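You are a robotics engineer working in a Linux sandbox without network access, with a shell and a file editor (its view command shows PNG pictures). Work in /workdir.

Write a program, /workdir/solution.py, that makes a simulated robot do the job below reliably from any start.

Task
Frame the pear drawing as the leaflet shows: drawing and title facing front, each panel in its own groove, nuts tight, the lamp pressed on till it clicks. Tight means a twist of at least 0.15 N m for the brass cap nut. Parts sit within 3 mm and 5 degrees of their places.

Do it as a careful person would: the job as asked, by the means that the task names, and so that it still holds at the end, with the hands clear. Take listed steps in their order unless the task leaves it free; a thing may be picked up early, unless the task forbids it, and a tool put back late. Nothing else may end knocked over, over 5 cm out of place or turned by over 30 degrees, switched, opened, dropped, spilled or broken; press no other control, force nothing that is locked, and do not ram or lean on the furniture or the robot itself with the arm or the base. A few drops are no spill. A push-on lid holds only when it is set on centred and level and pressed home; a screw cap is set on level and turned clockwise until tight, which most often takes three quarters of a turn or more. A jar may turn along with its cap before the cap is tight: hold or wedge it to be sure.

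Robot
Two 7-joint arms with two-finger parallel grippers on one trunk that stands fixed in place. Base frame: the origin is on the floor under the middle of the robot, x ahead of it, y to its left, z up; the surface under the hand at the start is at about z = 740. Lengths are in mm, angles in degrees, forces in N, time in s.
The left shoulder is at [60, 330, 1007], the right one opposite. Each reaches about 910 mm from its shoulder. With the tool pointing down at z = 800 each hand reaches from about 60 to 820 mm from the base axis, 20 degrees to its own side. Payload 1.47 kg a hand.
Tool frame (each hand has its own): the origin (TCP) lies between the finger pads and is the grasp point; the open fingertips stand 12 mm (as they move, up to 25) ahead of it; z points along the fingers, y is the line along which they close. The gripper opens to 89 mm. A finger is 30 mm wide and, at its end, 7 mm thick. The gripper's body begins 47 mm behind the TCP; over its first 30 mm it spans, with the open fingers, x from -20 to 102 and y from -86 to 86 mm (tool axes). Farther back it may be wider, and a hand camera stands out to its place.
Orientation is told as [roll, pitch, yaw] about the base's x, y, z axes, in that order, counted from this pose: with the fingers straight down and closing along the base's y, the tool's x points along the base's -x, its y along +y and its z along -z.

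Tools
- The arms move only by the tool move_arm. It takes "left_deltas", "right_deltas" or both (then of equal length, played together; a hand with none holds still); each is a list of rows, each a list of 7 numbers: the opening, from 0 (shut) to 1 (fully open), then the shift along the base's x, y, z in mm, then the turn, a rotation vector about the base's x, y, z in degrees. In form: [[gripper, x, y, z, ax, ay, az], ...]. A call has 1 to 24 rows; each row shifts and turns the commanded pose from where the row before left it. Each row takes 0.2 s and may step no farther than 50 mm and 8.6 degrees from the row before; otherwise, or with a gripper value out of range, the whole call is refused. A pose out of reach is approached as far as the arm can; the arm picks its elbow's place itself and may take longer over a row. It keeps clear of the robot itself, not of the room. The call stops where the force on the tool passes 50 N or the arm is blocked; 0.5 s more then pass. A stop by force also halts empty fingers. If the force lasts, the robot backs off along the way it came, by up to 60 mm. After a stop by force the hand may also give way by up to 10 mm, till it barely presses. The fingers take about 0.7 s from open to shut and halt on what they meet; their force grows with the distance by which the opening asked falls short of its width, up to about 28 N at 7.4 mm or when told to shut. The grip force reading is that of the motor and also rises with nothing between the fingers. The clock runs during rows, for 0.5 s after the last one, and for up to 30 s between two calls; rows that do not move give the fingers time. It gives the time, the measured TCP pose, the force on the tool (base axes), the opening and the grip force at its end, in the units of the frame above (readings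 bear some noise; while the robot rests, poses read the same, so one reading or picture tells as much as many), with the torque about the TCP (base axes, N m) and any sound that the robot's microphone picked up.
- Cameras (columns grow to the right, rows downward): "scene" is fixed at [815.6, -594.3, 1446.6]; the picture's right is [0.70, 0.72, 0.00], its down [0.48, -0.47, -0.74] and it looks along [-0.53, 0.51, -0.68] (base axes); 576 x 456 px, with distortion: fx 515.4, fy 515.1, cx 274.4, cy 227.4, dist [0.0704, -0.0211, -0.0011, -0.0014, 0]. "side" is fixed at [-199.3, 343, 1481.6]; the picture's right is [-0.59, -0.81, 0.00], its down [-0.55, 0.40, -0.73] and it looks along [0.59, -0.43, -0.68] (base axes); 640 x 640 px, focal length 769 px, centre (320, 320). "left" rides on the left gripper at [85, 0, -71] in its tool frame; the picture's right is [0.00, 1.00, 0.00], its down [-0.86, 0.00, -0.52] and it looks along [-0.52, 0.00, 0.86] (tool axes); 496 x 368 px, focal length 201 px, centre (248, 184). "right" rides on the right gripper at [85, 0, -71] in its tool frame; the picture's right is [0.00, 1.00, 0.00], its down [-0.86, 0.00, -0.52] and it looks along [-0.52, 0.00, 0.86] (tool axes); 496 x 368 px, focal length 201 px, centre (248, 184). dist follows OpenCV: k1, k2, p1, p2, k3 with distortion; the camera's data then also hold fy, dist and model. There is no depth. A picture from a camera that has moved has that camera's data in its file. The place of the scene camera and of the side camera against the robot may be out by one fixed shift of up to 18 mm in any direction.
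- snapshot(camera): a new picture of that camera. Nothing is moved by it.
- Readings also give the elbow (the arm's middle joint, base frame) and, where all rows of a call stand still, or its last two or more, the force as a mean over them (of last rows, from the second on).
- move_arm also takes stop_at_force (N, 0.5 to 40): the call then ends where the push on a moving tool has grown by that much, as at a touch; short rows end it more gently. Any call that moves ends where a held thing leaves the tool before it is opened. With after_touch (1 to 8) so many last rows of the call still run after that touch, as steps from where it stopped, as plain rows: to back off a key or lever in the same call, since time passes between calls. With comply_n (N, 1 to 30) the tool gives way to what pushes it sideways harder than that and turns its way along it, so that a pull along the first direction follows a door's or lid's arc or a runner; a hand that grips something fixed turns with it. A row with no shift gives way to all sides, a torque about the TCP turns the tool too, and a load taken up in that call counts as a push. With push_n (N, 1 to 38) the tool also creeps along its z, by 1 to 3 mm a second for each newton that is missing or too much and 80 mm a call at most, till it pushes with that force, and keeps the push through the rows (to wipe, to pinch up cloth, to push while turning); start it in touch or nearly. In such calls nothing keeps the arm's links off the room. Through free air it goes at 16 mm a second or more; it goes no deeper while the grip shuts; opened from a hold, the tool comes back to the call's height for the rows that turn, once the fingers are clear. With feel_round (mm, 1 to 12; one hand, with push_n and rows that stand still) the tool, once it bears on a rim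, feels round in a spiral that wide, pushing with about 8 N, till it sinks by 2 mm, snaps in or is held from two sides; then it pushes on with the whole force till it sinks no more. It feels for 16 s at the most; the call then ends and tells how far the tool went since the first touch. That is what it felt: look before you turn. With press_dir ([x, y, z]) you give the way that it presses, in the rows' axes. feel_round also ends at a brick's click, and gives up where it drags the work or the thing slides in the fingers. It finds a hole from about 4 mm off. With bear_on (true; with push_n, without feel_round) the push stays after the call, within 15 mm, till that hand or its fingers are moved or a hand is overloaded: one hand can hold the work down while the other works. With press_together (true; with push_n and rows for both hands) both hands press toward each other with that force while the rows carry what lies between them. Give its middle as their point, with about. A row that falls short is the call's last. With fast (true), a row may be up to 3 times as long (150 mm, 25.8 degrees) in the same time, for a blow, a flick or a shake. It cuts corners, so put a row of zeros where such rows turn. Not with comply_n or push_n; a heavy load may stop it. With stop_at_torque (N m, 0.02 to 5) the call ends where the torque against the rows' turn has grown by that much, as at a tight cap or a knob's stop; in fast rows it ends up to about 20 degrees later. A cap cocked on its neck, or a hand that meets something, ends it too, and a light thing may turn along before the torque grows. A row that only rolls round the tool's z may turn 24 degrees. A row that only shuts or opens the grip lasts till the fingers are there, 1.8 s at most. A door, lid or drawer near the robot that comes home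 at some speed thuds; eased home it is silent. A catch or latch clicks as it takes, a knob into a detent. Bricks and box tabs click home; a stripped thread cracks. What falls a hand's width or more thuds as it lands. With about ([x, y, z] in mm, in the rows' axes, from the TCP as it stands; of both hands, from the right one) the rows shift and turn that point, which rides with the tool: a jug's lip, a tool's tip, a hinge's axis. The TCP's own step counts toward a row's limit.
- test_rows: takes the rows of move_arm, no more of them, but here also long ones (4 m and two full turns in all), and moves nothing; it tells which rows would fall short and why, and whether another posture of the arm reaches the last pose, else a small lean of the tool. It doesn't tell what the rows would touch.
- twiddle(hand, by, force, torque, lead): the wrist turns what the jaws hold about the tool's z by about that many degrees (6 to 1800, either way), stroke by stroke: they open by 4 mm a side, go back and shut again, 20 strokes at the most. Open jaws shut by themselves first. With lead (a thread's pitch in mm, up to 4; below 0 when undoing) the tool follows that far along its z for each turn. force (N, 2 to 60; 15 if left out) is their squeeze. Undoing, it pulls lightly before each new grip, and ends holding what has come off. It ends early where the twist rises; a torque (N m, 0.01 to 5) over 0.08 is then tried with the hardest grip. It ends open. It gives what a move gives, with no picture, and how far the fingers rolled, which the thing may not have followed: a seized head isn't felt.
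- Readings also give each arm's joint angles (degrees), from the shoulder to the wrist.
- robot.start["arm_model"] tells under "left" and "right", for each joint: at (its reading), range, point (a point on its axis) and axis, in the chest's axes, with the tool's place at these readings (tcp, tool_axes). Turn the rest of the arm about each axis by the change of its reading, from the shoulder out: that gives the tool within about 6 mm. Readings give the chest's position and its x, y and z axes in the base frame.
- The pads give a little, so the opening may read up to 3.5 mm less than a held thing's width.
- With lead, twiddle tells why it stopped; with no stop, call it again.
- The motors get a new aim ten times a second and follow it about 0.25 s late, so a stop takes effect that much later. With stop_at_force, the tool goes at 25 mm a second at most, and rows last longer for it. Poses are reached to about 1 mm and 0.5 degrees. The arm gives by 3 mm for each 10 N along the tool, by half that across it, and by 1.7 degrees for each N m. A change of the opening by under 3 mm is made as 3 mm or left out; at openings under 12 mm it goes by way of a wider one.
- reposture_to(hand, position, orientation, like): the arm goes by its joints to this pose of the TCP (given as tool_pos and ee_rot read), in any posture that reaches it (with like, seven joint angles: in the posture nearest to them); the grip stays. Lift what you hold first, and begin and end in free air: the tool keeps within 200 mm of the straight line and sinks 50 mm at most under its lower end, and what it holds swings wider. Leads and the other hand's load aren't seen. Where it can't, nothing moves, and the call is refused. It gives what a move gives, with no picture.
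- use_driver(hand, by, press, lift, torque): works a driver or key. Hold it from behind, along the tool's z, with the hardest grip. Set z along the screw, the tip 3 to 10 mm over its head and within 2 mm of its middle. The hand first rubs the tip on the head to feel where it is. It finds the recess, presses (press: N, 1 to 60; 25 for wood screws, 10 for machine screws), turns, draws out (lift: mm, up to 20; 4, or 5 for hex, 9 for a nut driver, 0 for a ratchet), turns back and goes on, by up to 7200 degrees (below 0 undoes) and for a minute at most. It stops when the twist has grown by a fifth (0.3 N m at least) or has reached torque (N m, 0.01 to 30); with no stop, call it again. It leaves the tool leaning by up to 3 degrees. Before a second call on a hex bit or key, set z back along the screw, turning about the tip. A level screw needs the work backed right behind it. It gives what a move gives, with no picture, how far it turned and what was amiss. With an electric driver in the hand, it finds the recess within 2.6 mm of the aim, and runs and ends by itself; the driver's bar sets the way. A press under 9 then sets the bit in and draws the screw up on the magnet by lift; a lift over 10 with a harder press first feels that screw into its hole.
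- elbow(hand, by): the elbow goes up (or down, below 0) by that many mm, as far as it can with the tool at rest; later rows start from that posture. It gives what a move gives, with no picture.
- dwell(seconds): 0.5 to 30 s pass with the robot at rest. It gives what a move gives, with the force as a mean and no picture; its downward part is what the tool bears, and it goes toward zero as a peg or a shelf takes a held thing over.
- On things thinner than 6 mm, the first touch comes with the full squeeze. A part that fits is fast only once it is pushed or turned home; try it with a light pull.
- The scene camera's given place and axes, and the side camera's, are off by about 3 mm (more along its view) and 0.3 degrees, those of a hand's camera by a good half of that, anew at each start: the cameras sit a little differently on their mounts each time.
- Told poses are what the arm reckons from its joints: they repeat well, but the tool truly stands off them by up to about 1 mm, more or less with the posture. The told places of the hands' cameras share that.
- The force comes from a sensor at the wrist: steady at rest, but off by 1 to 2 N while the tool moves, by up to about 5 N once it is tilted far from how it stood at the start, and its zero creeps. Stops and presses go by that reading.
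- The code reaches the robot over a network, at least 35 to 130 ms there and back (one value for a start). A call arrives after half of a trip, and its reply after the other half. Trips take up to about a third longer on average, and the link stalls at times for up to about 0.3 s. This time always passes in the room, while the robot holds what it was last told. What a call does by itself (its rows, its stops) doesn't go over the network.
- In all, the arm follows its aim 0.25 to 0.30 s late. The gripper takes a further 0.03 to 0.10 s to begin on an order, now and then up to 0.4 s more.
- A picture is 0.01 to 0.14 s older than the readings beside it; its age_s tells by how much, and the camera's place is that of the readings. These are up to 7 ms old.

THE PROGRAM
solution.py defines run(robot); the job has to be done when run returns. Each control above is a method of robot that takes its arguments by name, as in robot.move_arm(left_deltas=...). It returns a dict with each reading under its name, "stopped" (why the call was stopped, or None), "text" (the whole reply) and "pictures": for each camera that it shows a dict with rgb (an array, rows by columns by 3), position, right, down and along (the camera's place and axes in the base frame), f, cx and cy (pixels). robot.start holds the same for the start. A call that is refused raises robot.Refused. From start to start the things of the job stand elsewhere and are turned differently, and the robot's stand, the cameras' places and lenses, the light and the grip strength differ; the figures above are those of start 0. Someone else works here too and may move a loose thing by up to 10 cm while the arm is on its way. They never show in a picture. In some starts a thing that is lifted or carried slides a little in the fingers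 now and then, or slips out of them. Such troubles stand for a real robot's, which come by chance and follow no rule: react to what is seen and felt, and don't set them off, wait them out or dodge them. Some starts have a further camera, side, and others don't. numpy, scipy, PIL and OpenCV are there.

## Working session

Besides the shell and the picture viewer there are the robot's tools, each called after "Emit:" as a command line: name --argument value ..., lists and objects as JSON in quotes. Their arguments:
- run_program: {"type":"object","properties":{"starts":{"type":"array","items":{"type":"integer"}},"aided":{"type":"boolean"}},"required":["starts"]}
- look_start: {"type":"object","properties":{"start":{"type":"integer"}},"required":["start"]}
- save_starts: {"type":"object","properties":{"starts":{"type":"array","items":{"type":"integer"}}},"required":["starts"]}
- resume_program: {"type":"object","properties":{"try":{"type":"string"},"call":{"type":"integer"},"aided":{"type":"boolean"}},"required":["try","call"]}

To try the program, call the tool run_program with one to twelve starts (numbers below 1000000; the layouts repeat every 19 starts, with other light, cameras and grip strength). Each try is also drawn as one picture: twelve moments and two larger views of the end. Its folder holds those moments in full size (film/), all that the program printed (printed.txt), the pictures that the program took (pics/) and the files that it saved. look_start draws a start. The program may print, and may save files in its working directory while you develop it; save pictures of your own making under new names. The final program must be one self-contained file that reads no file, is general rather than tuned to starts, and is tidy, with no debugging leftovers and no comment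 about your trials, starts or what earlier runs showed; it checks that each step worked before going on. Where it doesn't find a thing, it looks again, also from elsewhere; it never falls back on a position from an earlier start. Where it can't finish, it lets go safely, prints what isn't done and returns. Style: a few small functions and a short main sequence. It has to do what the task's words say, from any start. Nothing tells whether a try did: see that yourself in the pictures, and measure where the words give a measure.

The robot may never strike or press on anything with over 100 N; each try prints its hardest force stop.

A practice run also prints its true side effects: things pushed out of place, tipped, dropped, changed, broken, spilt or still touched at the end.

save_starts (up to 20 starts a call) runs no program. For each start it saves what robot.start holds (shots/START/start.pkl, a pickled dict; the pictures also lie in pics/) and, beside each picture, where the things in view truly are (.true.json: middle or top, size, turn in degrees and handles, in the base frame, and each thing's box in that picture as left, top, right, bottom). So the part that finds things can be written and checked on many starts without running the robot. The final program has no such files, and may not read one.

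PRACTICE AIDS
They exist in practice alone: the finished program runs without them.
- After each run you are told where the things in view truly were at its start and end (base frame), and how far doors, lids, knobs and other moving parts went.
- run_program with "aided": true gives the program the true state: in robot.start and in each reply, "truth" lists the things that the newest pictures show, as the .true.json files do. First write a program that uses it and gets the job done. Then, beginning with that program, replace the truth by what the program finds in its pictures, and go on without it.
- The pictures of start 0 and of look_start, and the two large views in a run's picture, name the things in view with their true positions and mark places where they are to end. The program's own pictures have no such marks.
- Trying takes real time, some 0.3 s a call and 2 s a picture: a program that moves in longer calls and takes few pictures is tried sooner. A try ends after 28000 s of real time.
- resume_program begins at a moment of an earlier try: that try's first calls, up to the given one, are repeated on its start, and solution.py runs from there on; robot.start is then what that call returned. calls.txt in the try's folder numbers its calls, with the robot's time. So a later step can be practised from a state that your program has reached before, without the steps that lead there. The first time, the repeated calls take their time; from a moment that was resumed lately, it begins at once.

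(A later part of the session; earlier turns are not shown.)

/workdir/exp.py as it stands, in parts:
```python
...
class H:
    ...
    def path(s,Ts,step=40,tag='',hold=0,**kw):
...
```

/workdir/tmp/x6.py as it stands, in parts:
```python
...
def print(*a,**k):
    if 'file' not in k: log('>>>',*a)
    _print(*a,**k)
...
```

View /workdir/runs/047_start83/film.png

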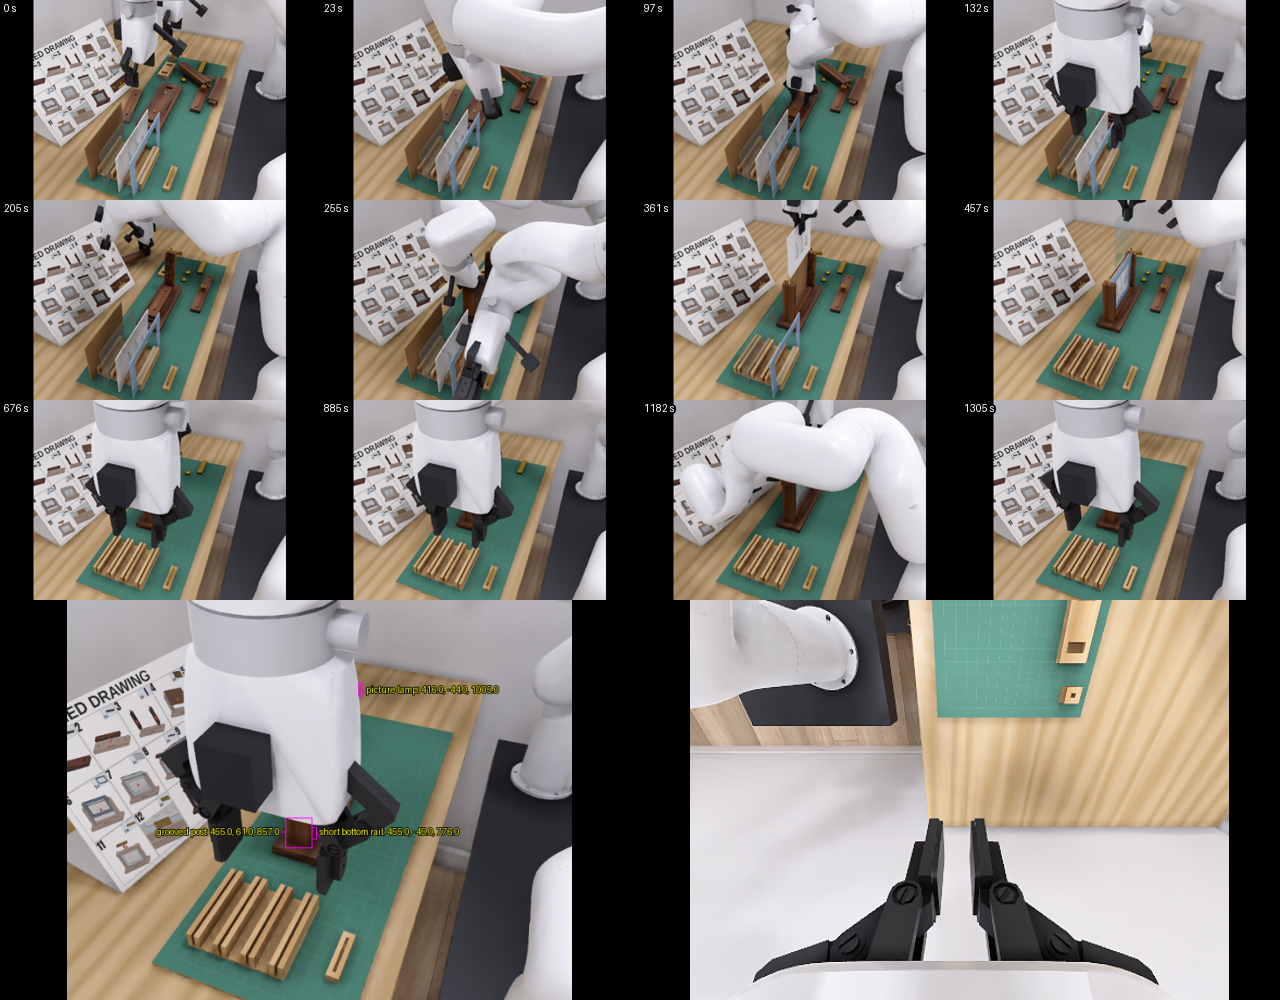

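View /workdir/runs/047_start84/film.png

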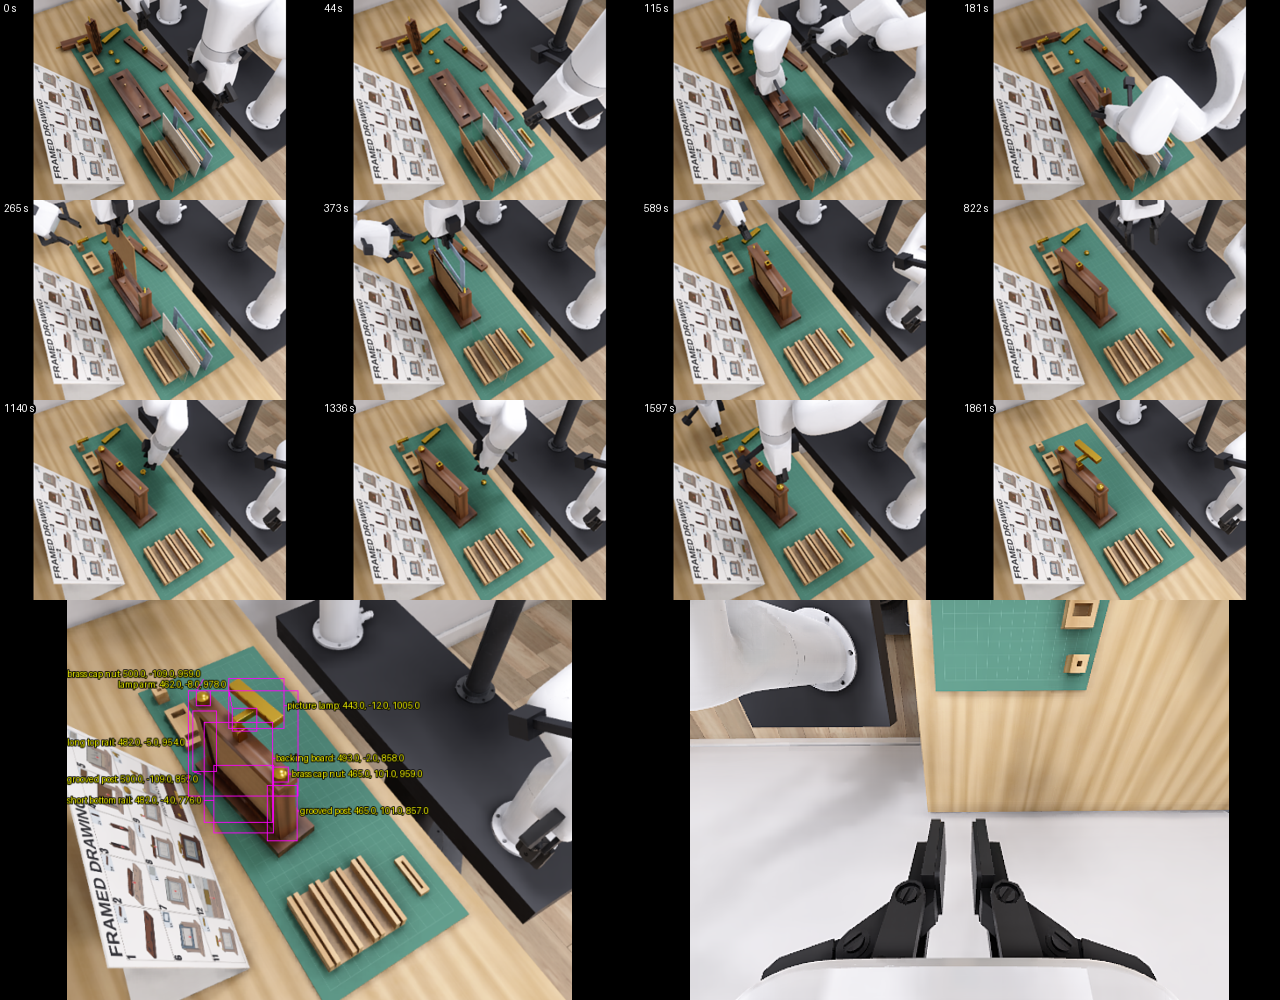

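```bash
cd /workdir && ls runs/047_start84 && cat runs/047_start84/printed.txt | cut -c1-200 && grep -n "twiddle" runs/047_start84/calls.txt | cut -c1-220; cat src/h_work.py
```

```text
calls.txt
film
film.png
pics
printed.txt
solution.py
Trouble: the nut slipped out of the fingers
Trouble: the nut doesn't get tight
The drawing is framed.
349:349 719.0 s twiddle
419:419 941.8 s twiddle
421:421 978.0 s twiddle
423:423 1006.6 s twiddle
425:425 1043.2 s twiddle
427:427 1078.2 s twiddle
585:585 1449.0 s twiddle
587:587 1477.8 s twiddle
589:589 1514.2 s twiddle
591:591 1543.2 s twiddle
593:593 1585.6 s twiddle


# ---------------------------------------------------------------- measuring a part at its seat

GRIP_PLAY = np.array((3, 0.7, 3, 0.1, 3, 0.1))  # how far a part may be off in the fingers (tool axes)


def foot_doubt(hand, views):
    """How unsure such pictures leave the place of the held part's foot."""
    part, stiffness = hand.load, np.diag(GRIP_PLAY ** -2)
    for view in views:
        points, _, normals = view.edges(part.shape, part.pose, hand.scene.others(part))
        rows = twist_rows(points, view.pull(points, normals), hand.pose)
        stiffness = stiffness + 30 * rows.T @ rows / (len(rows) + 20)
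    foot = apply(part.pose, np.array([-Y, Y]) * part.shape.size[1] / 2)
    moves = twist_rows(foot.repeat(3, 0), np.tile(np.diag([1, 1, 0.5]), (2, 1)), hand.pose)
    return np.sqrt(np.trace(moves @ np.linalg.solve(stiffness, moves.T)) / 2)


def watch(hand, path):
    """Brings the other hand's camera to where it best sees the held part, clear of this hand's path; gives its picture."""
    own, target = hand.snap(), hand.load.pose[:3, 3] + (0.15 * hand.load.shape.size[2] - 15) * Z
    eyes = [off_from(target, turn, up, far) for turn in range(0, 360, 20)
            for up, far in ((20, 220), (35, 200), (35, 270), (55, 230), (45, 340), (70, 290))]
    costs = []
    for eye in eyes:
        view = copy.copy(own)
        view.told, view.robot_boxes = aimed(eye, target - eye, -Z), hand.body()
        costs.append(600 * foot_doubt(hand, [own, view]))
    return look([hand.other], target, eyes, costs, hand.swept(path))


def measure(plan, views, sigma, frame, guesses):
    """Finds the part, and what it goes into, from some guesses of which the first is likeliest; gives its pose and its seat's."""
    part, shape, scene = plan.part, plan.part.shape, plan.hand.scene
    bases = [thing for thing in scene.fixed() if thing.name in ("plinth", plan.seat.on) and thing is not part]
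    blockers = scene.others(part)

    def merit(T):
        moved = norm(apply(T, shape.corners) - apply(guesses[0], shape.corners)).mean()
        return support(shape, T, views, blockers) - 0.07 * ramp(moved, 1, 5) - 0.003 * moved

    fits = [fit([(shape, T, np.where(sigma > 1, sigma, 0.01), frame)], views, blockers, (5, 3, 2), 0.5)[0] for T in guesses]
    jobs = [(shape, max([guesses[0], *fits], key=merit), np.minimum(sigma, 1.5), frame)]
    jobs += [(base.shape, base.pose, (0.4, 0.4, 0.4, 0.1, 0.1, 3 if base.shape is LAMP_ARM else 0.1), base.pose)
             for base in bases]
    T, *found = fit(jobs, views, scene.others(part, *bases), (3, 2, 1.5, 1.5), 0.8)
    hits = edge_hits(PLINTH, found[0], views, grown(np.vstack([scene.others(part, scene.plinth), T @ shape.boxes]), -0.3))
    if plan.seat in SEATS and len(hits) > 150 and hits.mean() < 0.2:
        raise Trouble("the plinth is no longer where it was")
    goals = [F @ inv(base.pose) @ plan.goal for F, base in zip(found, bases) if base.name == plan.seat.on] or [plan.goal]
    return T, pose(np.mean(goals, 0)[:3, 3], goals[0][:3, :3])


def measure_held(plan, cameras):
    """Finds how the part lies in the fingers now; gives the pose of its seat.

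    It can only have slid along the pads, or be wedged aslant between them, which holds them apart.
    A nut or the title hardly shows between the fingers, and is taken to lie as it was felt to."""
    hand, shape, views = plan.hand, plan.part.shape, [camera.snap() for camera in cameras]
    shift, turn = gap(pose(), hand.hold @ plan.tool)
    length = plan.tool[shape.size.argmax(), :3]
    slips = [pose()] + [pose(by * way) for by in (-10, -5, 5, 10) for way in (X, Z)]
    slips += [pose(by * length) for by in (-25, -20, -15, 15, 20, 25)]
    slips += [pose(turn=by * Y) for by in (-16, -10, -6, -3, 3, 6, 10, 16)]
    slips, sigma = [pose(shift * (X + Z), turn * Y) @ slip for slip in slips] + [pose()], GRIP_PLAY
    if shape in (NUT, TITLE):
        slips, sigma = [hand.hold @ plan.tool], GRIP_PLAY / 1000
    elif hand.width > plan.width + 0.5 and plan.width > 20:
        slips += [slips[0] @ pose(turn=by * length) for by in (-10, -5, 5, 10)]
        sigma = np.maximum(sigma, (0, 0, 0, 2, 0, 2))
    plan.part.pose, goal = measure(plan, views, sigma, hand.pose, hand.pose @ slips @ inv(plan.tool))
    hand.hold = inv(hand.pose) @ plan.part.pose
    return goal


def measure_free(plan, cameras):
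    """Finds the part after the fingers have let it go; gives the pose of its seat."""
    views, guesses = [camera.snap() for camera in cameras], [raised(plan.goal, height) for height in (0, 3, 6, 10, 15, 20)]
    sigma = np.array((1, 1, 2, 1, 1, 1))
    if plan.seat is REST:
        guesses, sigma = guesses[:1], np.array((2, 2, 1e-3, 1e-3, 1e-3, 2))
    plan.part.pose, goal = measure(plan, views, sigma, pose(plan.goal[:3, 3]), guesses)
    return goal


def standing(part, goal):
    """How high the part stands over its seat, and how far it is astray otherwise."""
    ends = part.shape.middle + np.diag(part.shape.size)[part.shape.size.argmax()] * [[-0.5], [0.5]]
    off = apply(part.pose, ends) - apply(goal, ends)
    return off[:, 2].mean(), norm(off - off[:, 2].mean() * Z).max()


# ---------------------------------------------------------------- picking, seating, pressing, tightening

def sight(hand, part, least):
    """The part's exact pose, if it still lies where it did; at least this share of its edges must show."""
    views, blockers = [hand.snap()], hand.scene.others(part)
    T = fit_one(part.shape, part.pose, [1.2, 1.2, 0.5] + [0.01 if part.shape is NUT else 0.7] * 3, views, blockers)
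    if part.name not in PANELS and (support(part.shape, T, views, blockers) < least or shifted(part.shape, T, views, blockers)):
        raise Trouble(f"the {part.name} is no longer where it was")
    return part.pose if part.shape is TITLE else T  # so thin a plate is known better than one picture tells


def pick(plan):
    """Takes the part up from where it lies."""
    hand, part = plan.hand, plan.part
    if len(part.tried) > 15:
        raise Trouble(f"the {part.name} gets no nearer to its seat")
    part.tried.append(plan)
    hand.scene.last_seen[part], grasp = part.pose, part.pose @ plan.tool
    hand.grip(plan.width + PLAY)
    hand.travel(grasp @ pose(-APPROACH * Z), plan.postures[0], [grasp, raised(grasp, lift_for(part))])
    part.pose = sight(hand, part, 0.45 if plan.seat.name == "nut" else 0.3)
    # A flat plate is caught only by fingertips that bear on the table.
    grasp = raised(part.pose @ plan.tool, -1.8 * toppled(part))
    hand.move([grasp @ pose(-25 * Z)], step=15)
    if hand.move([grasp], step=5, stop_at_force=8)["stopped"] and norm(gap(hand.pose, grasp)[0]) > 3:
        raise Trouble(f"the fingers met something on their way to the {part.name}")
    hand.grip(0)
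    if not max(1, plan.width - 4.5) < hand.width < plan.width + 2:
        raise Trouble(f"the fingers missed the {part.name}")
    sight(hand, part, 0)
    hand.load, hand.hold, hand.span = part, inv(plan.tool), plan.width
    lifted = raised(hand.pose, lift_for(part))
    if hand.move([raised(hand.pose, 30)], step=5, stop_at_force=20)["stopped"]:
        raise Trouble(f"the {part.name} doesn't come free")
    hand.move([lifted])


def lifted_clear(part, level):
    """The part's pose, raised till none of it is below the level."""
    return raised(part.pose, max(0, level - apply(part.pose, part.shape.corners)[:, 2].min()))


def line_up(plan, cameras):
    """Holds the part square and close over its rim, where large errors are put right higher up; gives the pose of its seat."""
    hand, part, seat = plan.hand, plan.part, plan.seat
    for _ in range(6):
        goal = measure_held(plan, cameras)
        over, high = seat.poised(goal, 6), seat.poised(goal, seat.hover - seat.lead)
        shift, turn = gap(part.pose, over)
        if norm(shift) < 3.5 and norm(turn) < 0.7:
            break
        far = norm(shift[:2]) > 3 or norm(turn) > 2
        cramped = hand.room([high, over] @ inv(hand.hold)).min() < -1
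        if far and (cramped or seat in SEATS and norm(gap(pose(), hand.hold @ plan.tool)[1]) > 25):
            raise Trouble(f"the {part.name} has slid too far in the fingers")
        level = apply(high, part.shape.corners)[:, 2].min()
        hand.carry([lifted_clear(part, level), high] if far else [over], step=5, stop_at_force=8)
    return goal


def feel_foot(plan):
    """Stands the held part on the flat spot beside its seat, which tells how far it has slid down in the fingers."""
    hand, spot = plan.hand, pose(plan.hand.scene.plinth.pose[:3, :3] @ plan.seat.flat) @ plan.goal
    hand.carry([raised(spot, hand.load.pose[2, 3] - spot[2, 3]), raised(spot, 14)], step=10, stop_at_force=8)
    if not hand.carry([raised(spot, -7)], step=1, stop_at_force=plan.seat.push)["stopped"]:
        raise Trouble(f"the {plan.part.name} meets nothing beside its seat")
    hand.hold = inv(hand.pose) @ raised(hand.load.pose, spot[2, 3] - hand.load.pose[2, 3])
    hand.move([raised(hand.pose, plan.seat.depth + 6 - plan.seat.flat[2])], step=5)
    hand.carry([plan.seat.poised(plan.goal, 6)], step=10, stop_at_force=8)


def dip(plan, aim, height):
    """Shifts the held part over the aim and lowers it slowly to that height, or till it meets something.

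    A post sways round the rail's end; a tilted panel so that each corner in turn finds its groove, and is then set upright."""
    hand, seat, foot = plan.hand, plan.seat, plan.part.pose[:3, 3]
    heights = np.linspace(seat.depth + 3, height, 12) + seat.lead
    sways = np.interp(heights - seat.depth, *zip(*seat.sway))
    path = [pose(apply(aim, (0, sway, h)) - foot) @ hand.pose for sway, h in zip(sways, heights)]
    upright = [raised(aim, height) @ inv(hand.hold)] if seat.lead else []
    hand.move(path + upright, step=4, stop_at_force=seat.push)


def insert(plan, cameras):
    """Brings the held part down into its seat; where it meets a rim, it is lifted, lined up anew and tried a little aside."""
    hand, part, seat = plan.hand, plan.part, plan.seat
    entry = max(seat.depth - 10 - seat.lead, seat.gap - 3)
    if seat.flat:
        feel_foot(plan)
    elif part.name in PANELS:
        hand.carry([seat.poised(plan.goal, seat.hover - seat.lead)], step=5, stop_at_force=8)
    for attempt in range(10):
        aside = pose(turn=137.5 * attempt * Z)[:3, 0] * 0.7 * np.sqrt(max(0, attempt - 1))
        dip(plan, pose(aside) @ line_up(plan, cameras), entry)
        goal = measure_held(plan, cameras)
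        for search in ({}, {"feel_round": 4}) if seat.felt else ():
            if standing(part, goal)[0] > seat.depth / 2:
                hand.push_down(**search)
        height, astray = standing(part, goal)
        if seat.name == "rest" or height < (max(entry, seat.gap) + seat.depth) / 2 and (seat.felt or astray < 3.5):
            if entry > seat.gap - 3:
                hand.move([pose(aside / 2) @ raised(goal, seat.gap - 3) @ inv(hand.hold)], step=4,
                          stop_at_force=8 if seat.lead else 10)
            if not seat.lead or standing(part, goal)[0] < seat.gap + 15:
                return goal
        hand.carry([lifted_clear(part, goal[2, 3] + seat.depth + 6)], step=10)
    raise Trouble(f"the {part.name} doesn't go into its seat")


def press(hands, plan, goal, height):
    """Presses the part home from that height with shut fingertips, no harder than it needs."""
    part, top = plan.part, apply(goal, plan.seat.top)
    tools = np.array([pose(top, turn * Z) @ pose(turn=(0, 180 + lean, 0)) @ pose((15 * np.sign(lean), 0, -fingertip(0)))
                      for turn in ALL_ROUND for lean in (0, -15, 15, -30, 30, -45, 45)])
    above, options = raised(tools, height + 18), []
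    for hand in hands:
        q, free = hand.postures(np.stack([above, raised(tools, 8)], 1), hand_boxes(0), hand.obstacles(part))
        cost = norm(q - hand.q) + 10 * angle(tools[:, :3, 2], -Z) + 5 * (ROOM - free)
        options += [(cost[k], hand, tools[k], above[k], q[k]) for k in np.flatnonzero(free > 5)]
    if not options:
        raise Trouble(f"no hand can press the {part.name}")
    _, hand, tool, above, q = min(options, key=lambda option: option[0])
    hand.grip(0)
    hand.travel(above, q, [tool])
    forces = (6, 14) if part.name in PANELS else (6, 14, 22, 30, 38)
    for force in forces:
        deep = raised(tool, -6 - force / 2)
        touched = hand.move([deep], step=2, stop_at_force=force)["stopped"]
        height = hand.pose[2, 3] - tool[2, 3]
        home = hand.scene.clicked if part.shape is LAMP else touched and height < 1.5
        if not touched:
            hand.pose = deep  # the arm has given way, and rows count from where it was told to go
        hand.move([above if home or force == forces[-1] else raised(tool, max(0, height) + 8)])
        if home:
            return
    raise Trouble(f"the {part.name} doesn't go home")


def tighten(plan, goal):
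    """Screws the nut in the fingers down, with the hand set true on it every few strokes; tells whether it got tight."""
    hand, rolled = plan.hand, 0
    hand.other.park()
    hand.load = None
    for _ in range(10):
        reply = hand.call("twiddle", hand=hand.side, by=450, torque=0.25, lead=1)
        rolled, hand.opening = rolled + reply["fingers rolled"], hand.width
        if reply["stopped"]:
            break
        hand.move([aimed(goal[:3, 3] + (fingertip(plan.width) + max(3, 9 - rolled / 360)) * Z, -Z, hand.pose[:3, 1])], step=4)
    return "torque" in str(reply["stopped"]) and rolled > 1400


def place(hands, plan):
    """Brings the held part to its seat or rest, lets go, and sees to it that it is home."""
    hand, part, seat = plan.hand, plan.part, plan.seat
    over, down = [seat.over(plan.goal), raised(plan.goal, seat.gap)] @ inv(hand.hold)
    away = down @ pose(-APPROACH * Z)
    hand.travel(over, plan.postures[-1], [down, away])
    hand.other.backdrop = watch(hand, [over, (over + down) / 2, down, away])
    cameras, hand.scene.clicked = hands if hand.other.backdrop else [hand], False
    goal = insert(plan, cameras)
    height = standing(part, goal)[0]
    tight = seat.name == "nut" and tighten(plan, goal)
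    hand.load = None
    hand.grip(plan.width + PLAY)
    hand.move([hand.pose @ pose(-APPROACH * Z)], step=12)
    if seat not in SEATS:
        return find_lie(hands, part, plan.goal) if part.shape in (NUT, TITLE) else measure_free(plan, cameras)
    if part.shape is NUT:
        if not tight:
            raise Trouble("the nut doesn't get tight")
    elif seat.felt:
        face = apply(goal, [(0, y, z) for y in range(-26, 27, 4) for z in range(11, 24, 4)])
        if all(view.sample(view.tints[..., BRASS], face).mean() < 0.6 for view in map(Hand.snap, cameras)):
            raise Trouble(f"the {part.name} isn't in its slot")
    elif seat.gap or height > 1.5 or max(standing(part, measure_free(plan, cameras))) > 1.8:
        press(hands, plan, goal, max(height, standing(part, goal)[0]))
    part.pose, part.seat = plan.goal, seat
    if part.shape is POST:
        find_grooves(hands, part, [camera.snap() for camera in cameras])


def clear_out(hands):
    """Takes the hands out from among the things; what they hold is put down."""
    for hand in hands:
        if not hand.load and not hand.opening:
            hand.grip(hand.width + PLAY)
        if hand.scene.known:
            hand.back_off()
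        if hand.load:
            plan = rest_plan(hands, hand.load, hand)
            if not plan:
                raise Trouble(f"there is no place to put the {hand.load.name} down")
            place(hands, plan)


def run(robot):
    scene = Scene()
    hands = [Hand(robot, side, scene) for side in ("left", "right")]
    hands[0].other, hands[1].other = hands[1], hands[0]
    for tries_left in range(15, -1, -1):
        try:
            clear_out(hands)
            if tries_left > 1 and scene.empty():
                survey(hands)
            while tries_left > 1 and scene.empty():
                plan = next_plan(hands, scene.empty()[0].name)
                pick(plan)
                place(hands, plan)
            for hand in hands:
                hand.park()
            break
        except (Trouble, robot.Refused) as trouble:
            print(f"Trouble: {trouble}")
    print("Not done: " + ", ".join(seat.name for seat in scene.empty()) if scene.empty() else "The drawing is framed.")
```

```bash
cd /workdir && sed -n 325,365p runs/047_start84/calls.txt | cut -c1-160 | tr '\n' ';'; echo; ls runs/047_start84/pics | grep png | tr '\n' ' ' | cut -c1-3000; echo; ls runs/047_start84/film; echo; ls runs/047_start83/pics | grep png | tail -12 | tr '\n' ' '; grep -n twiddle runs/047_start83/calls.txt | tr '\n' ';'
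```

```text
325 635.4 s snapshot;326 660.7 s move_arm;327 663.6 s move_arm;328 663.7 s snapshot;329 665.2 s move_arm;330 666.8 s move_arm;331 667.9 s move_arm;332 668.0 s snapshot;333 670.1 s move_arm;334 671.0 s move_arm;335 674.2 s move_arm;336 674.4 s snapshot;337 681.8 s move_arm;338 681.9 s snapshot;339 684.9 s move_arm;340 689.2 s move_arm;341 690.6 s move_arm;342 692.6 s move_arm;343 692.7 s snapshot;344 692.9 s snapshot;345 696.0 s move_arm;346 696.1 s snapshot;347 696.3 s snapshot;348 700.5 s move_arm;349 719.0 s twiddle;350 720.3 s move_arm;351 722.1 s move_arm;352 724.4 s move_arm;353 724.5 s snapshot;354 726.5 s move_arm;355 726.6 s snapshot;356 730.4 s reposture_to;357 731.2 s move_arm;358 731.4 s snapshot;359 734.3 s move_arm;360 734.4 s snapshot;361 737.7 s move_arm;362 737.8 s snapshot;363 741.2 s move_arm;364 741.3 s snapshot;365 744.3 s move_arm;
000_left.png 000_right.png 000_scene.png 000_side.png 004_left.png 007_right.png 011_right.png 017_left.png 019_right.png 022_left.png 024_right.png 029_right.png 032_right.png 034_left.png 038_right.png 043_right.png 048_right.png 051_left.png 052_left.png 053_right.png 055_left.png 056_right.png 059_left.png 060_right.png 064_left.png 065_right.png 069_right.png 074_right.png 080_right.png 083_left.png 084_left.png 085_right.png 087_left.png 088_right.png 090_left.png 091_right.png 093_left.png 094_right.png 097_left.png 098_right.png 102_left.png 103_right.png 104_left.png 105_right.png 110_left.png 114_right.png 118_right.png 124_right.png 127_left.png 128_left.png 129_right.png 131_left.png 132_right.png 134_left.png 135_right.png 139_left.png 140_right.png 141_left.png 142_right.png 145_right.png 148_left.png 152_left.png 157_left.png 160_right.png 162_left.png 163_right.png 165_left.png 166_right.png 168_left.png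 169_right.png 182_left.png 186_left.png 190_left.png 193_right.png 195_left.png 196_right.png 198_left.png 199_right.png 201_left.png 202_right.png 214_left.png 219_left.png 223_left.png 225_right.png 227_left.png 228_right.png 231_left.png 232_right.png 234_left.png 235_right.png 247_left.png 251_left.png 255_left.png 258_right.png 260_left.png 261_right.png 263_left.png 264_right.png 266_left.png 267_right.png 279_left.png 283_left.png 287_left.png 290_right.png 291_left.png 292_right.png 294_left.png 295_right.png 297_left.png 298_right.png 302_left.png 303_right.png 308_right.png 312_right.png 319_left.png 321_right.png 324_right.png 326_right.png 328_right.png 330_right.png 332_right.png 334_left.png 338_left.png 340_left.png 346_right.png 349_right.png 353_left.png 360_right.png 362_right.png 364_right.png 368_right.png 372_right.png 376_right.png 378_left.png 383_left.png 384_right.png 387_left.png 388_right.png 394_left.png 396_right.png 399_right.png 402_right.png 404_right.png 406_right.png 408_right.png 410_left.png 415_left.png 417_left.png 423_right.png 428_left.png 433_right.png 435_right.png 437_right.png 443_left.png 447_left.png 451_left.png 453_right.png 458_left.png 459_right.png 461_left.png 462_right.png 480_left.png 484_left.png 489_left.png 491_right.png 492_left.png 493_right.png 495_left.png 496_right.png 498_left.png 499_right.png 503_left.png 509_right.png 511_right.png 513_right.png 519_left.png 523_left.png 529_left.png 534_right.png 535_left.png 536_right.png 538_left.png 539_right.png 541_left.png 542_right.png 548_right.png 550_right.png 552_right.png 554_right.png 558_right.png 562_right.png 567_right.png 572_left.png 573_left.png 574_right.png 576_left.png 577_right.png 579_left.png 580_right.png 589_left.png 595_right.png 597_right.png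 599_right.png 604_left.png 608_left.png 612_left.png 614_right.png 619_left.png 620_right.png 623_left.png 624_right.png 626_left.png 627_right.png 629_left.png 630_right.png 632_left.png 633_right.png 635_left.png 636_right.png 653_right.png 657_right.png 662_righ

00_0s.png
01_44s.png
02_115s.png
03_181s.png
04_265s.png
05_373s.png
06_589s.png
07_822s.png
08_1140s.png
09_1336s.png
10_1597s.png
11_1861s.png

537_right.png 539_right.png 541_right.png 548_left.png 552_left.png 556_left.png 561_right.png 566_left.png 567_right.png 569_left.png 570_right.png 575_left.png 319:319 606.7 s twiddle;321:321 637.5 s twiddle;323:323 675.7 s twiddle;325:325 705.7 s twiddle;327:327 749.9 s twiddle;383:383 913.0 s twiddle;385:385 943.1 s twiddle;387:387 979.4 s twiddle;389:389 1008.3 s twiddle;391:391 1050.9 s twiddle;
```

```bash
cd /workdir && python - <<'E'
import glob,os
from PIL import Image, ImageDraw
def sheet(fs,out,cols=4,w=400):
    ims=[Image.open(f).convert('RGB') for f in fs]
    h=int(w*368/496)
    S=Image.new('RGB',(cols*w,h*((len(ims)+cols-1)//cols)))
    for i,(f,im) in enumerate(zip(fs,ims)):
        im=im.resize((w,h));ImageDraw.Draw(im).text((3,3),os.path.basename(f),fill=(255,0,0));S.paste(im,(i%cols*w,i//cols*h))
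    S.save(out)
d='runs/047_start84/'
snaps=[l.split()[0] for l in open(d+'calls.txt') if 'snapshot' in l]
pics=sorted(f for f in glob.glob(d+'pics/*.png') if not os.path.basename(f).startswith('000'))
print(len(snaps),len(pics))
sel=[(s,p) for s,p in zip(snaps,pics) if 336<=int(s)<=365]
print([(s,os.path.basename(p)) for s,p in sel])
sheet([p for s,p in sel],'tmp/s84.png')
d='runs/047_start83/'
pics=sorted(glob.glob(d+'pics/*.png'))
sheet(pics[-6:],'tmp/s83.png',3,496)
E
```

```text
260 260
[('336', '376_right.png'), ('338', '378_left.png'), ('343', '383_left.png'), ('344', '384_right.png'), ('346', '387_left.png'), ('347', '388_right.png'), ('353', '394_left.png'), ('355', '396_right.png'), ('358', '399_right.png'), ('360', '402_right.png'), ('362', '404_right.png'), ('364', '406_right.png')]
```

View /workdir/tmp/s84.png

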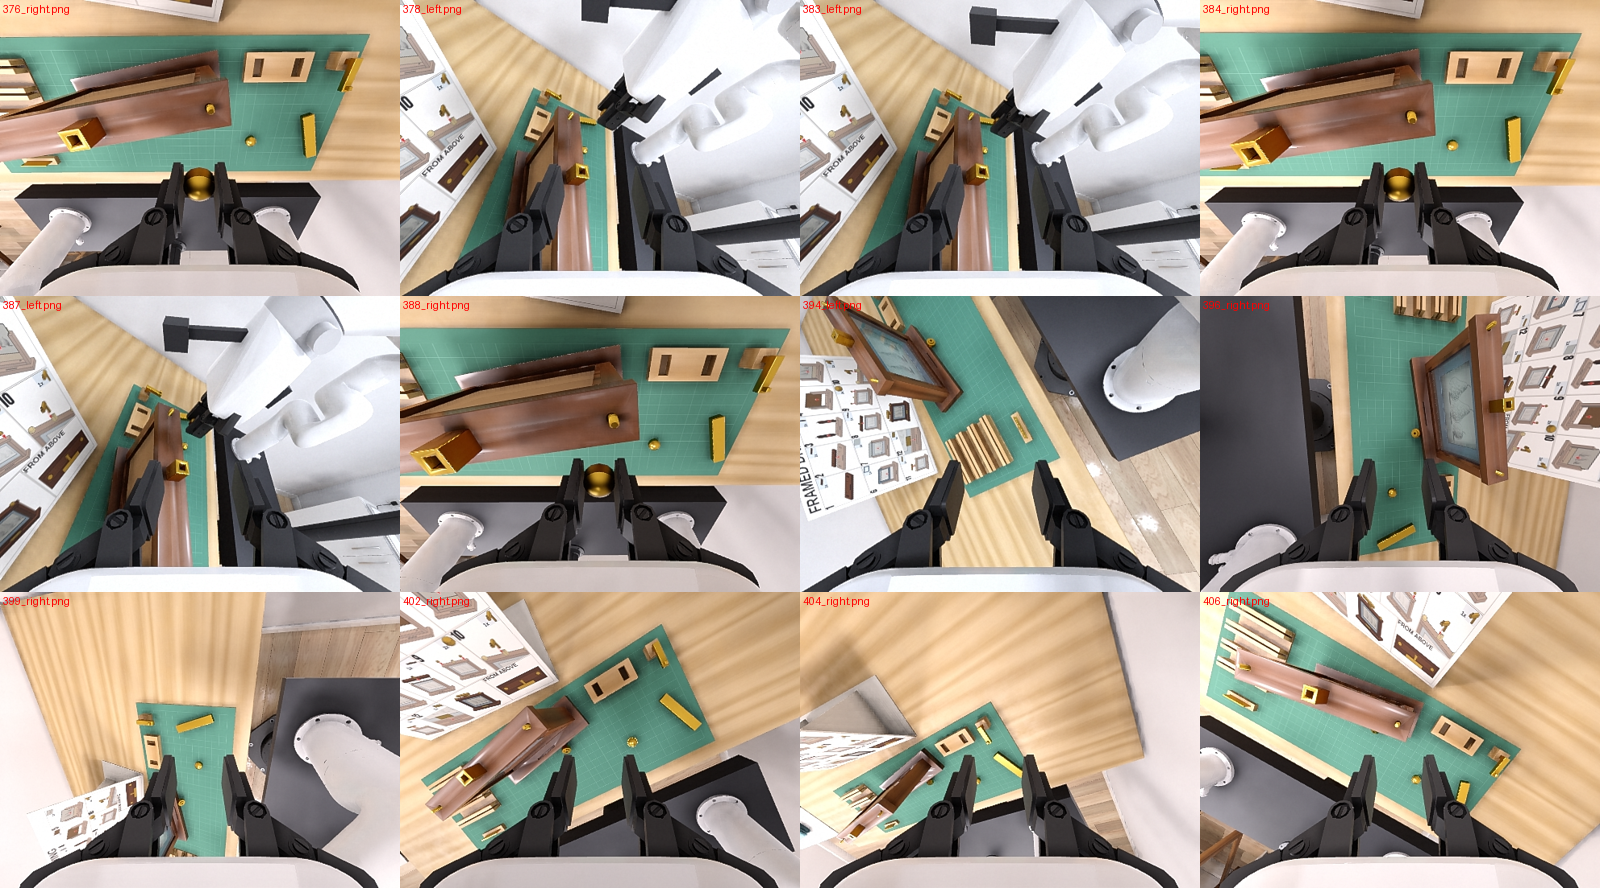

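View /workdir/tmp/s83.png

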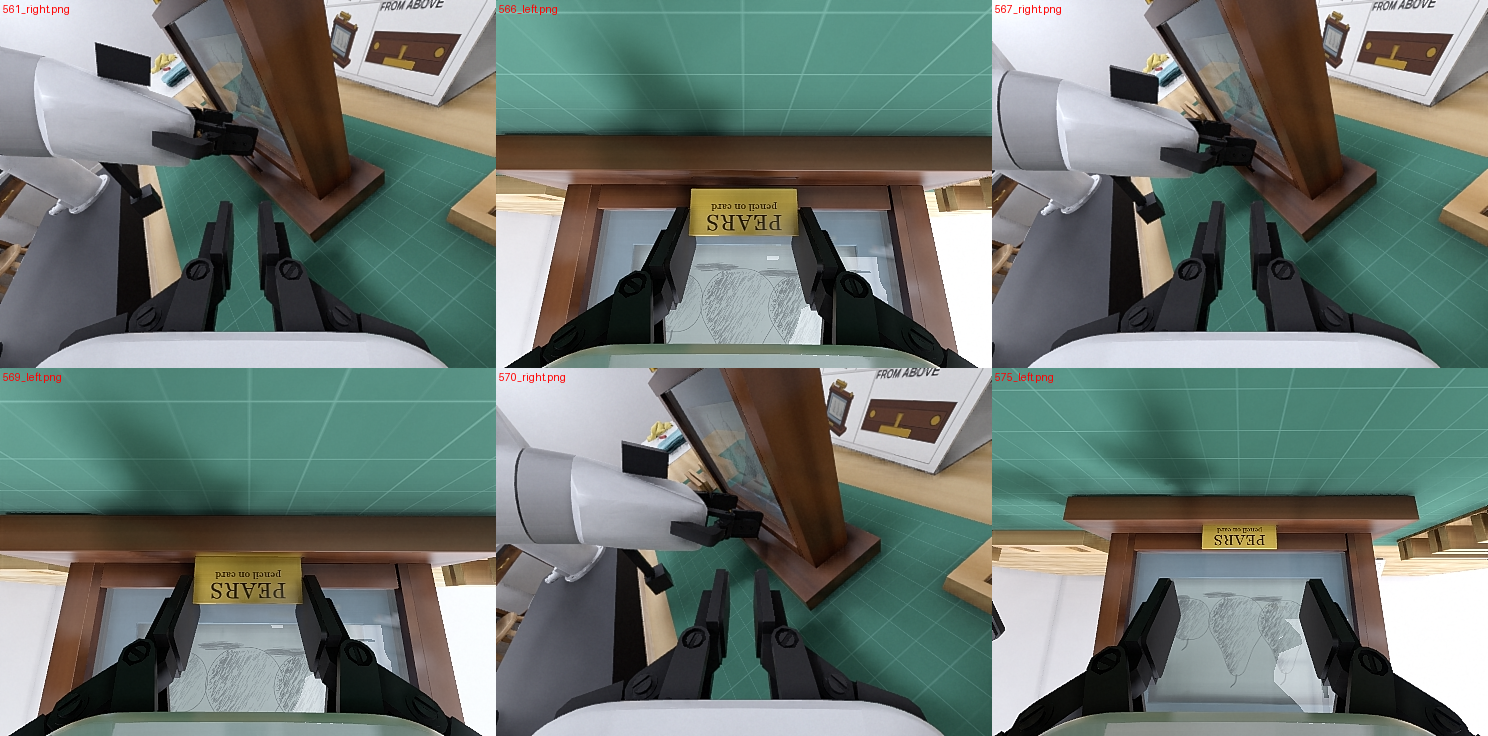

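```bash
cd /workdir && cat > tmp/sheet.py <<'E'
import glob,os,sys
from PIL import Image, ImageDraw
def sheet(fs,out,cols=4,w=400,labels=None):
    ims=[Image.open(f).convert('RGB') for f in fs]
    h=int(w*368/496)
    S=Image.new('RGB',(cols*w,h*((len(ims)+cols-1)//cols)))
    for i,(f,im) in enumerate(zip(fs,ims)):
        im=im.resize((w,h));ImageDraw.Draw(im).text((3,3),os.path.basename(f)+(' call '+labels[i] if labels else ''),fill=(255,0,0));S.paste(im,(i%cols*w,i//cols*h))
    S.save(out)
def snaps(run):
    d=f'/workdir/runs/{run}/'
    s=[l.split()[0] for l in open(d+'calls.txt') if 'snapshot' in l]
    p=sorted((f for f in glob.glob(d+'pics/*.png') if not os.path.basename(f).startswith('000')),key=lambda f:int(os.path.basename(f).split('_')[0]))
    return list(zip(s,p))
if __name__=='__main__':
    run,a,b,out=sys.argv[1:5]
    sel=[(s,p) for s,p in snaps(run) if int(a)<=int(s)<=int(b)]
    print([(s,os.path.basename(p)) for s,p in sel])
    sheet([p for s,p in sel],out,int(sys.argv[5]) if len(sys.argv)>5 else 4,int(sys.argv[6]) if len(sys.argv)>6 else 400,[s for s,p in sel])
E
python tmp/sheet.py 047_start84 300 336 tmp/s84.png; python tmp/sheet.py 047_start83 405 422 tmp/s83.png 3 496; sed -n 296,326p runs/047_start84/calls.txt | tr '\n' ';'
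```

```text
[('301', '338_left.png'), ('303', '340_left.png'), ('309', '346_right.png'), ('311', '349_right.png'), ('315', '353_left.png'), ('321', '360_right.png'), ('323', '362_right.png'), ('325', '364_right.png'), ('328', '368_right.png'), ('332', '372_right.png'), ('336', '376_right.png')]
[('406', '453_left.png'), ('407', '454_left.png'), ('408', '455_right.png'), ('410', '457_left.png'), ('411', '458_right.png'), ('413', '460_left.png'), ('414', '461_right.png'), ('416', '463_left.png'), ('417', '464_right.png'), ('419', '466_left.png'), ('420', '467_right.png')]
296 538.5 s snapshot;297 541.3 s move_arm;298 541.4 s snapshot;299 559.6 s move_arm;300 563.7 s move_arm;301 563.8 s snapshot;302 568.7 s move_arm;303 568.8 s snapshot;304 571.2 s reposture_to;305 576.0 s reposture_to;306 580.6 s reposture_to;307 581.4 s move_arm;308 586.3 s move_arm;309 586.4 s snapshot;310 589.1 s move_arm;311 589.2 s snapshot;312 606.1 s move_arm;313 611.7 s move_arm;314 615.4 s move_arm;315 615.5 s snapshot;316 618.2 s reposture_to;317 620.4 s reposture_to;318 622.9 s reposture_to;319 623.7 s move_arm;320 627.6 s move_arm;321 627.7 s snapshot;322 632.8 s move_arm;323 632.9 s snapshot;324 635.3 s move_arm;325 635.4 s snapshot;326 660.7 s move_arm;
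```

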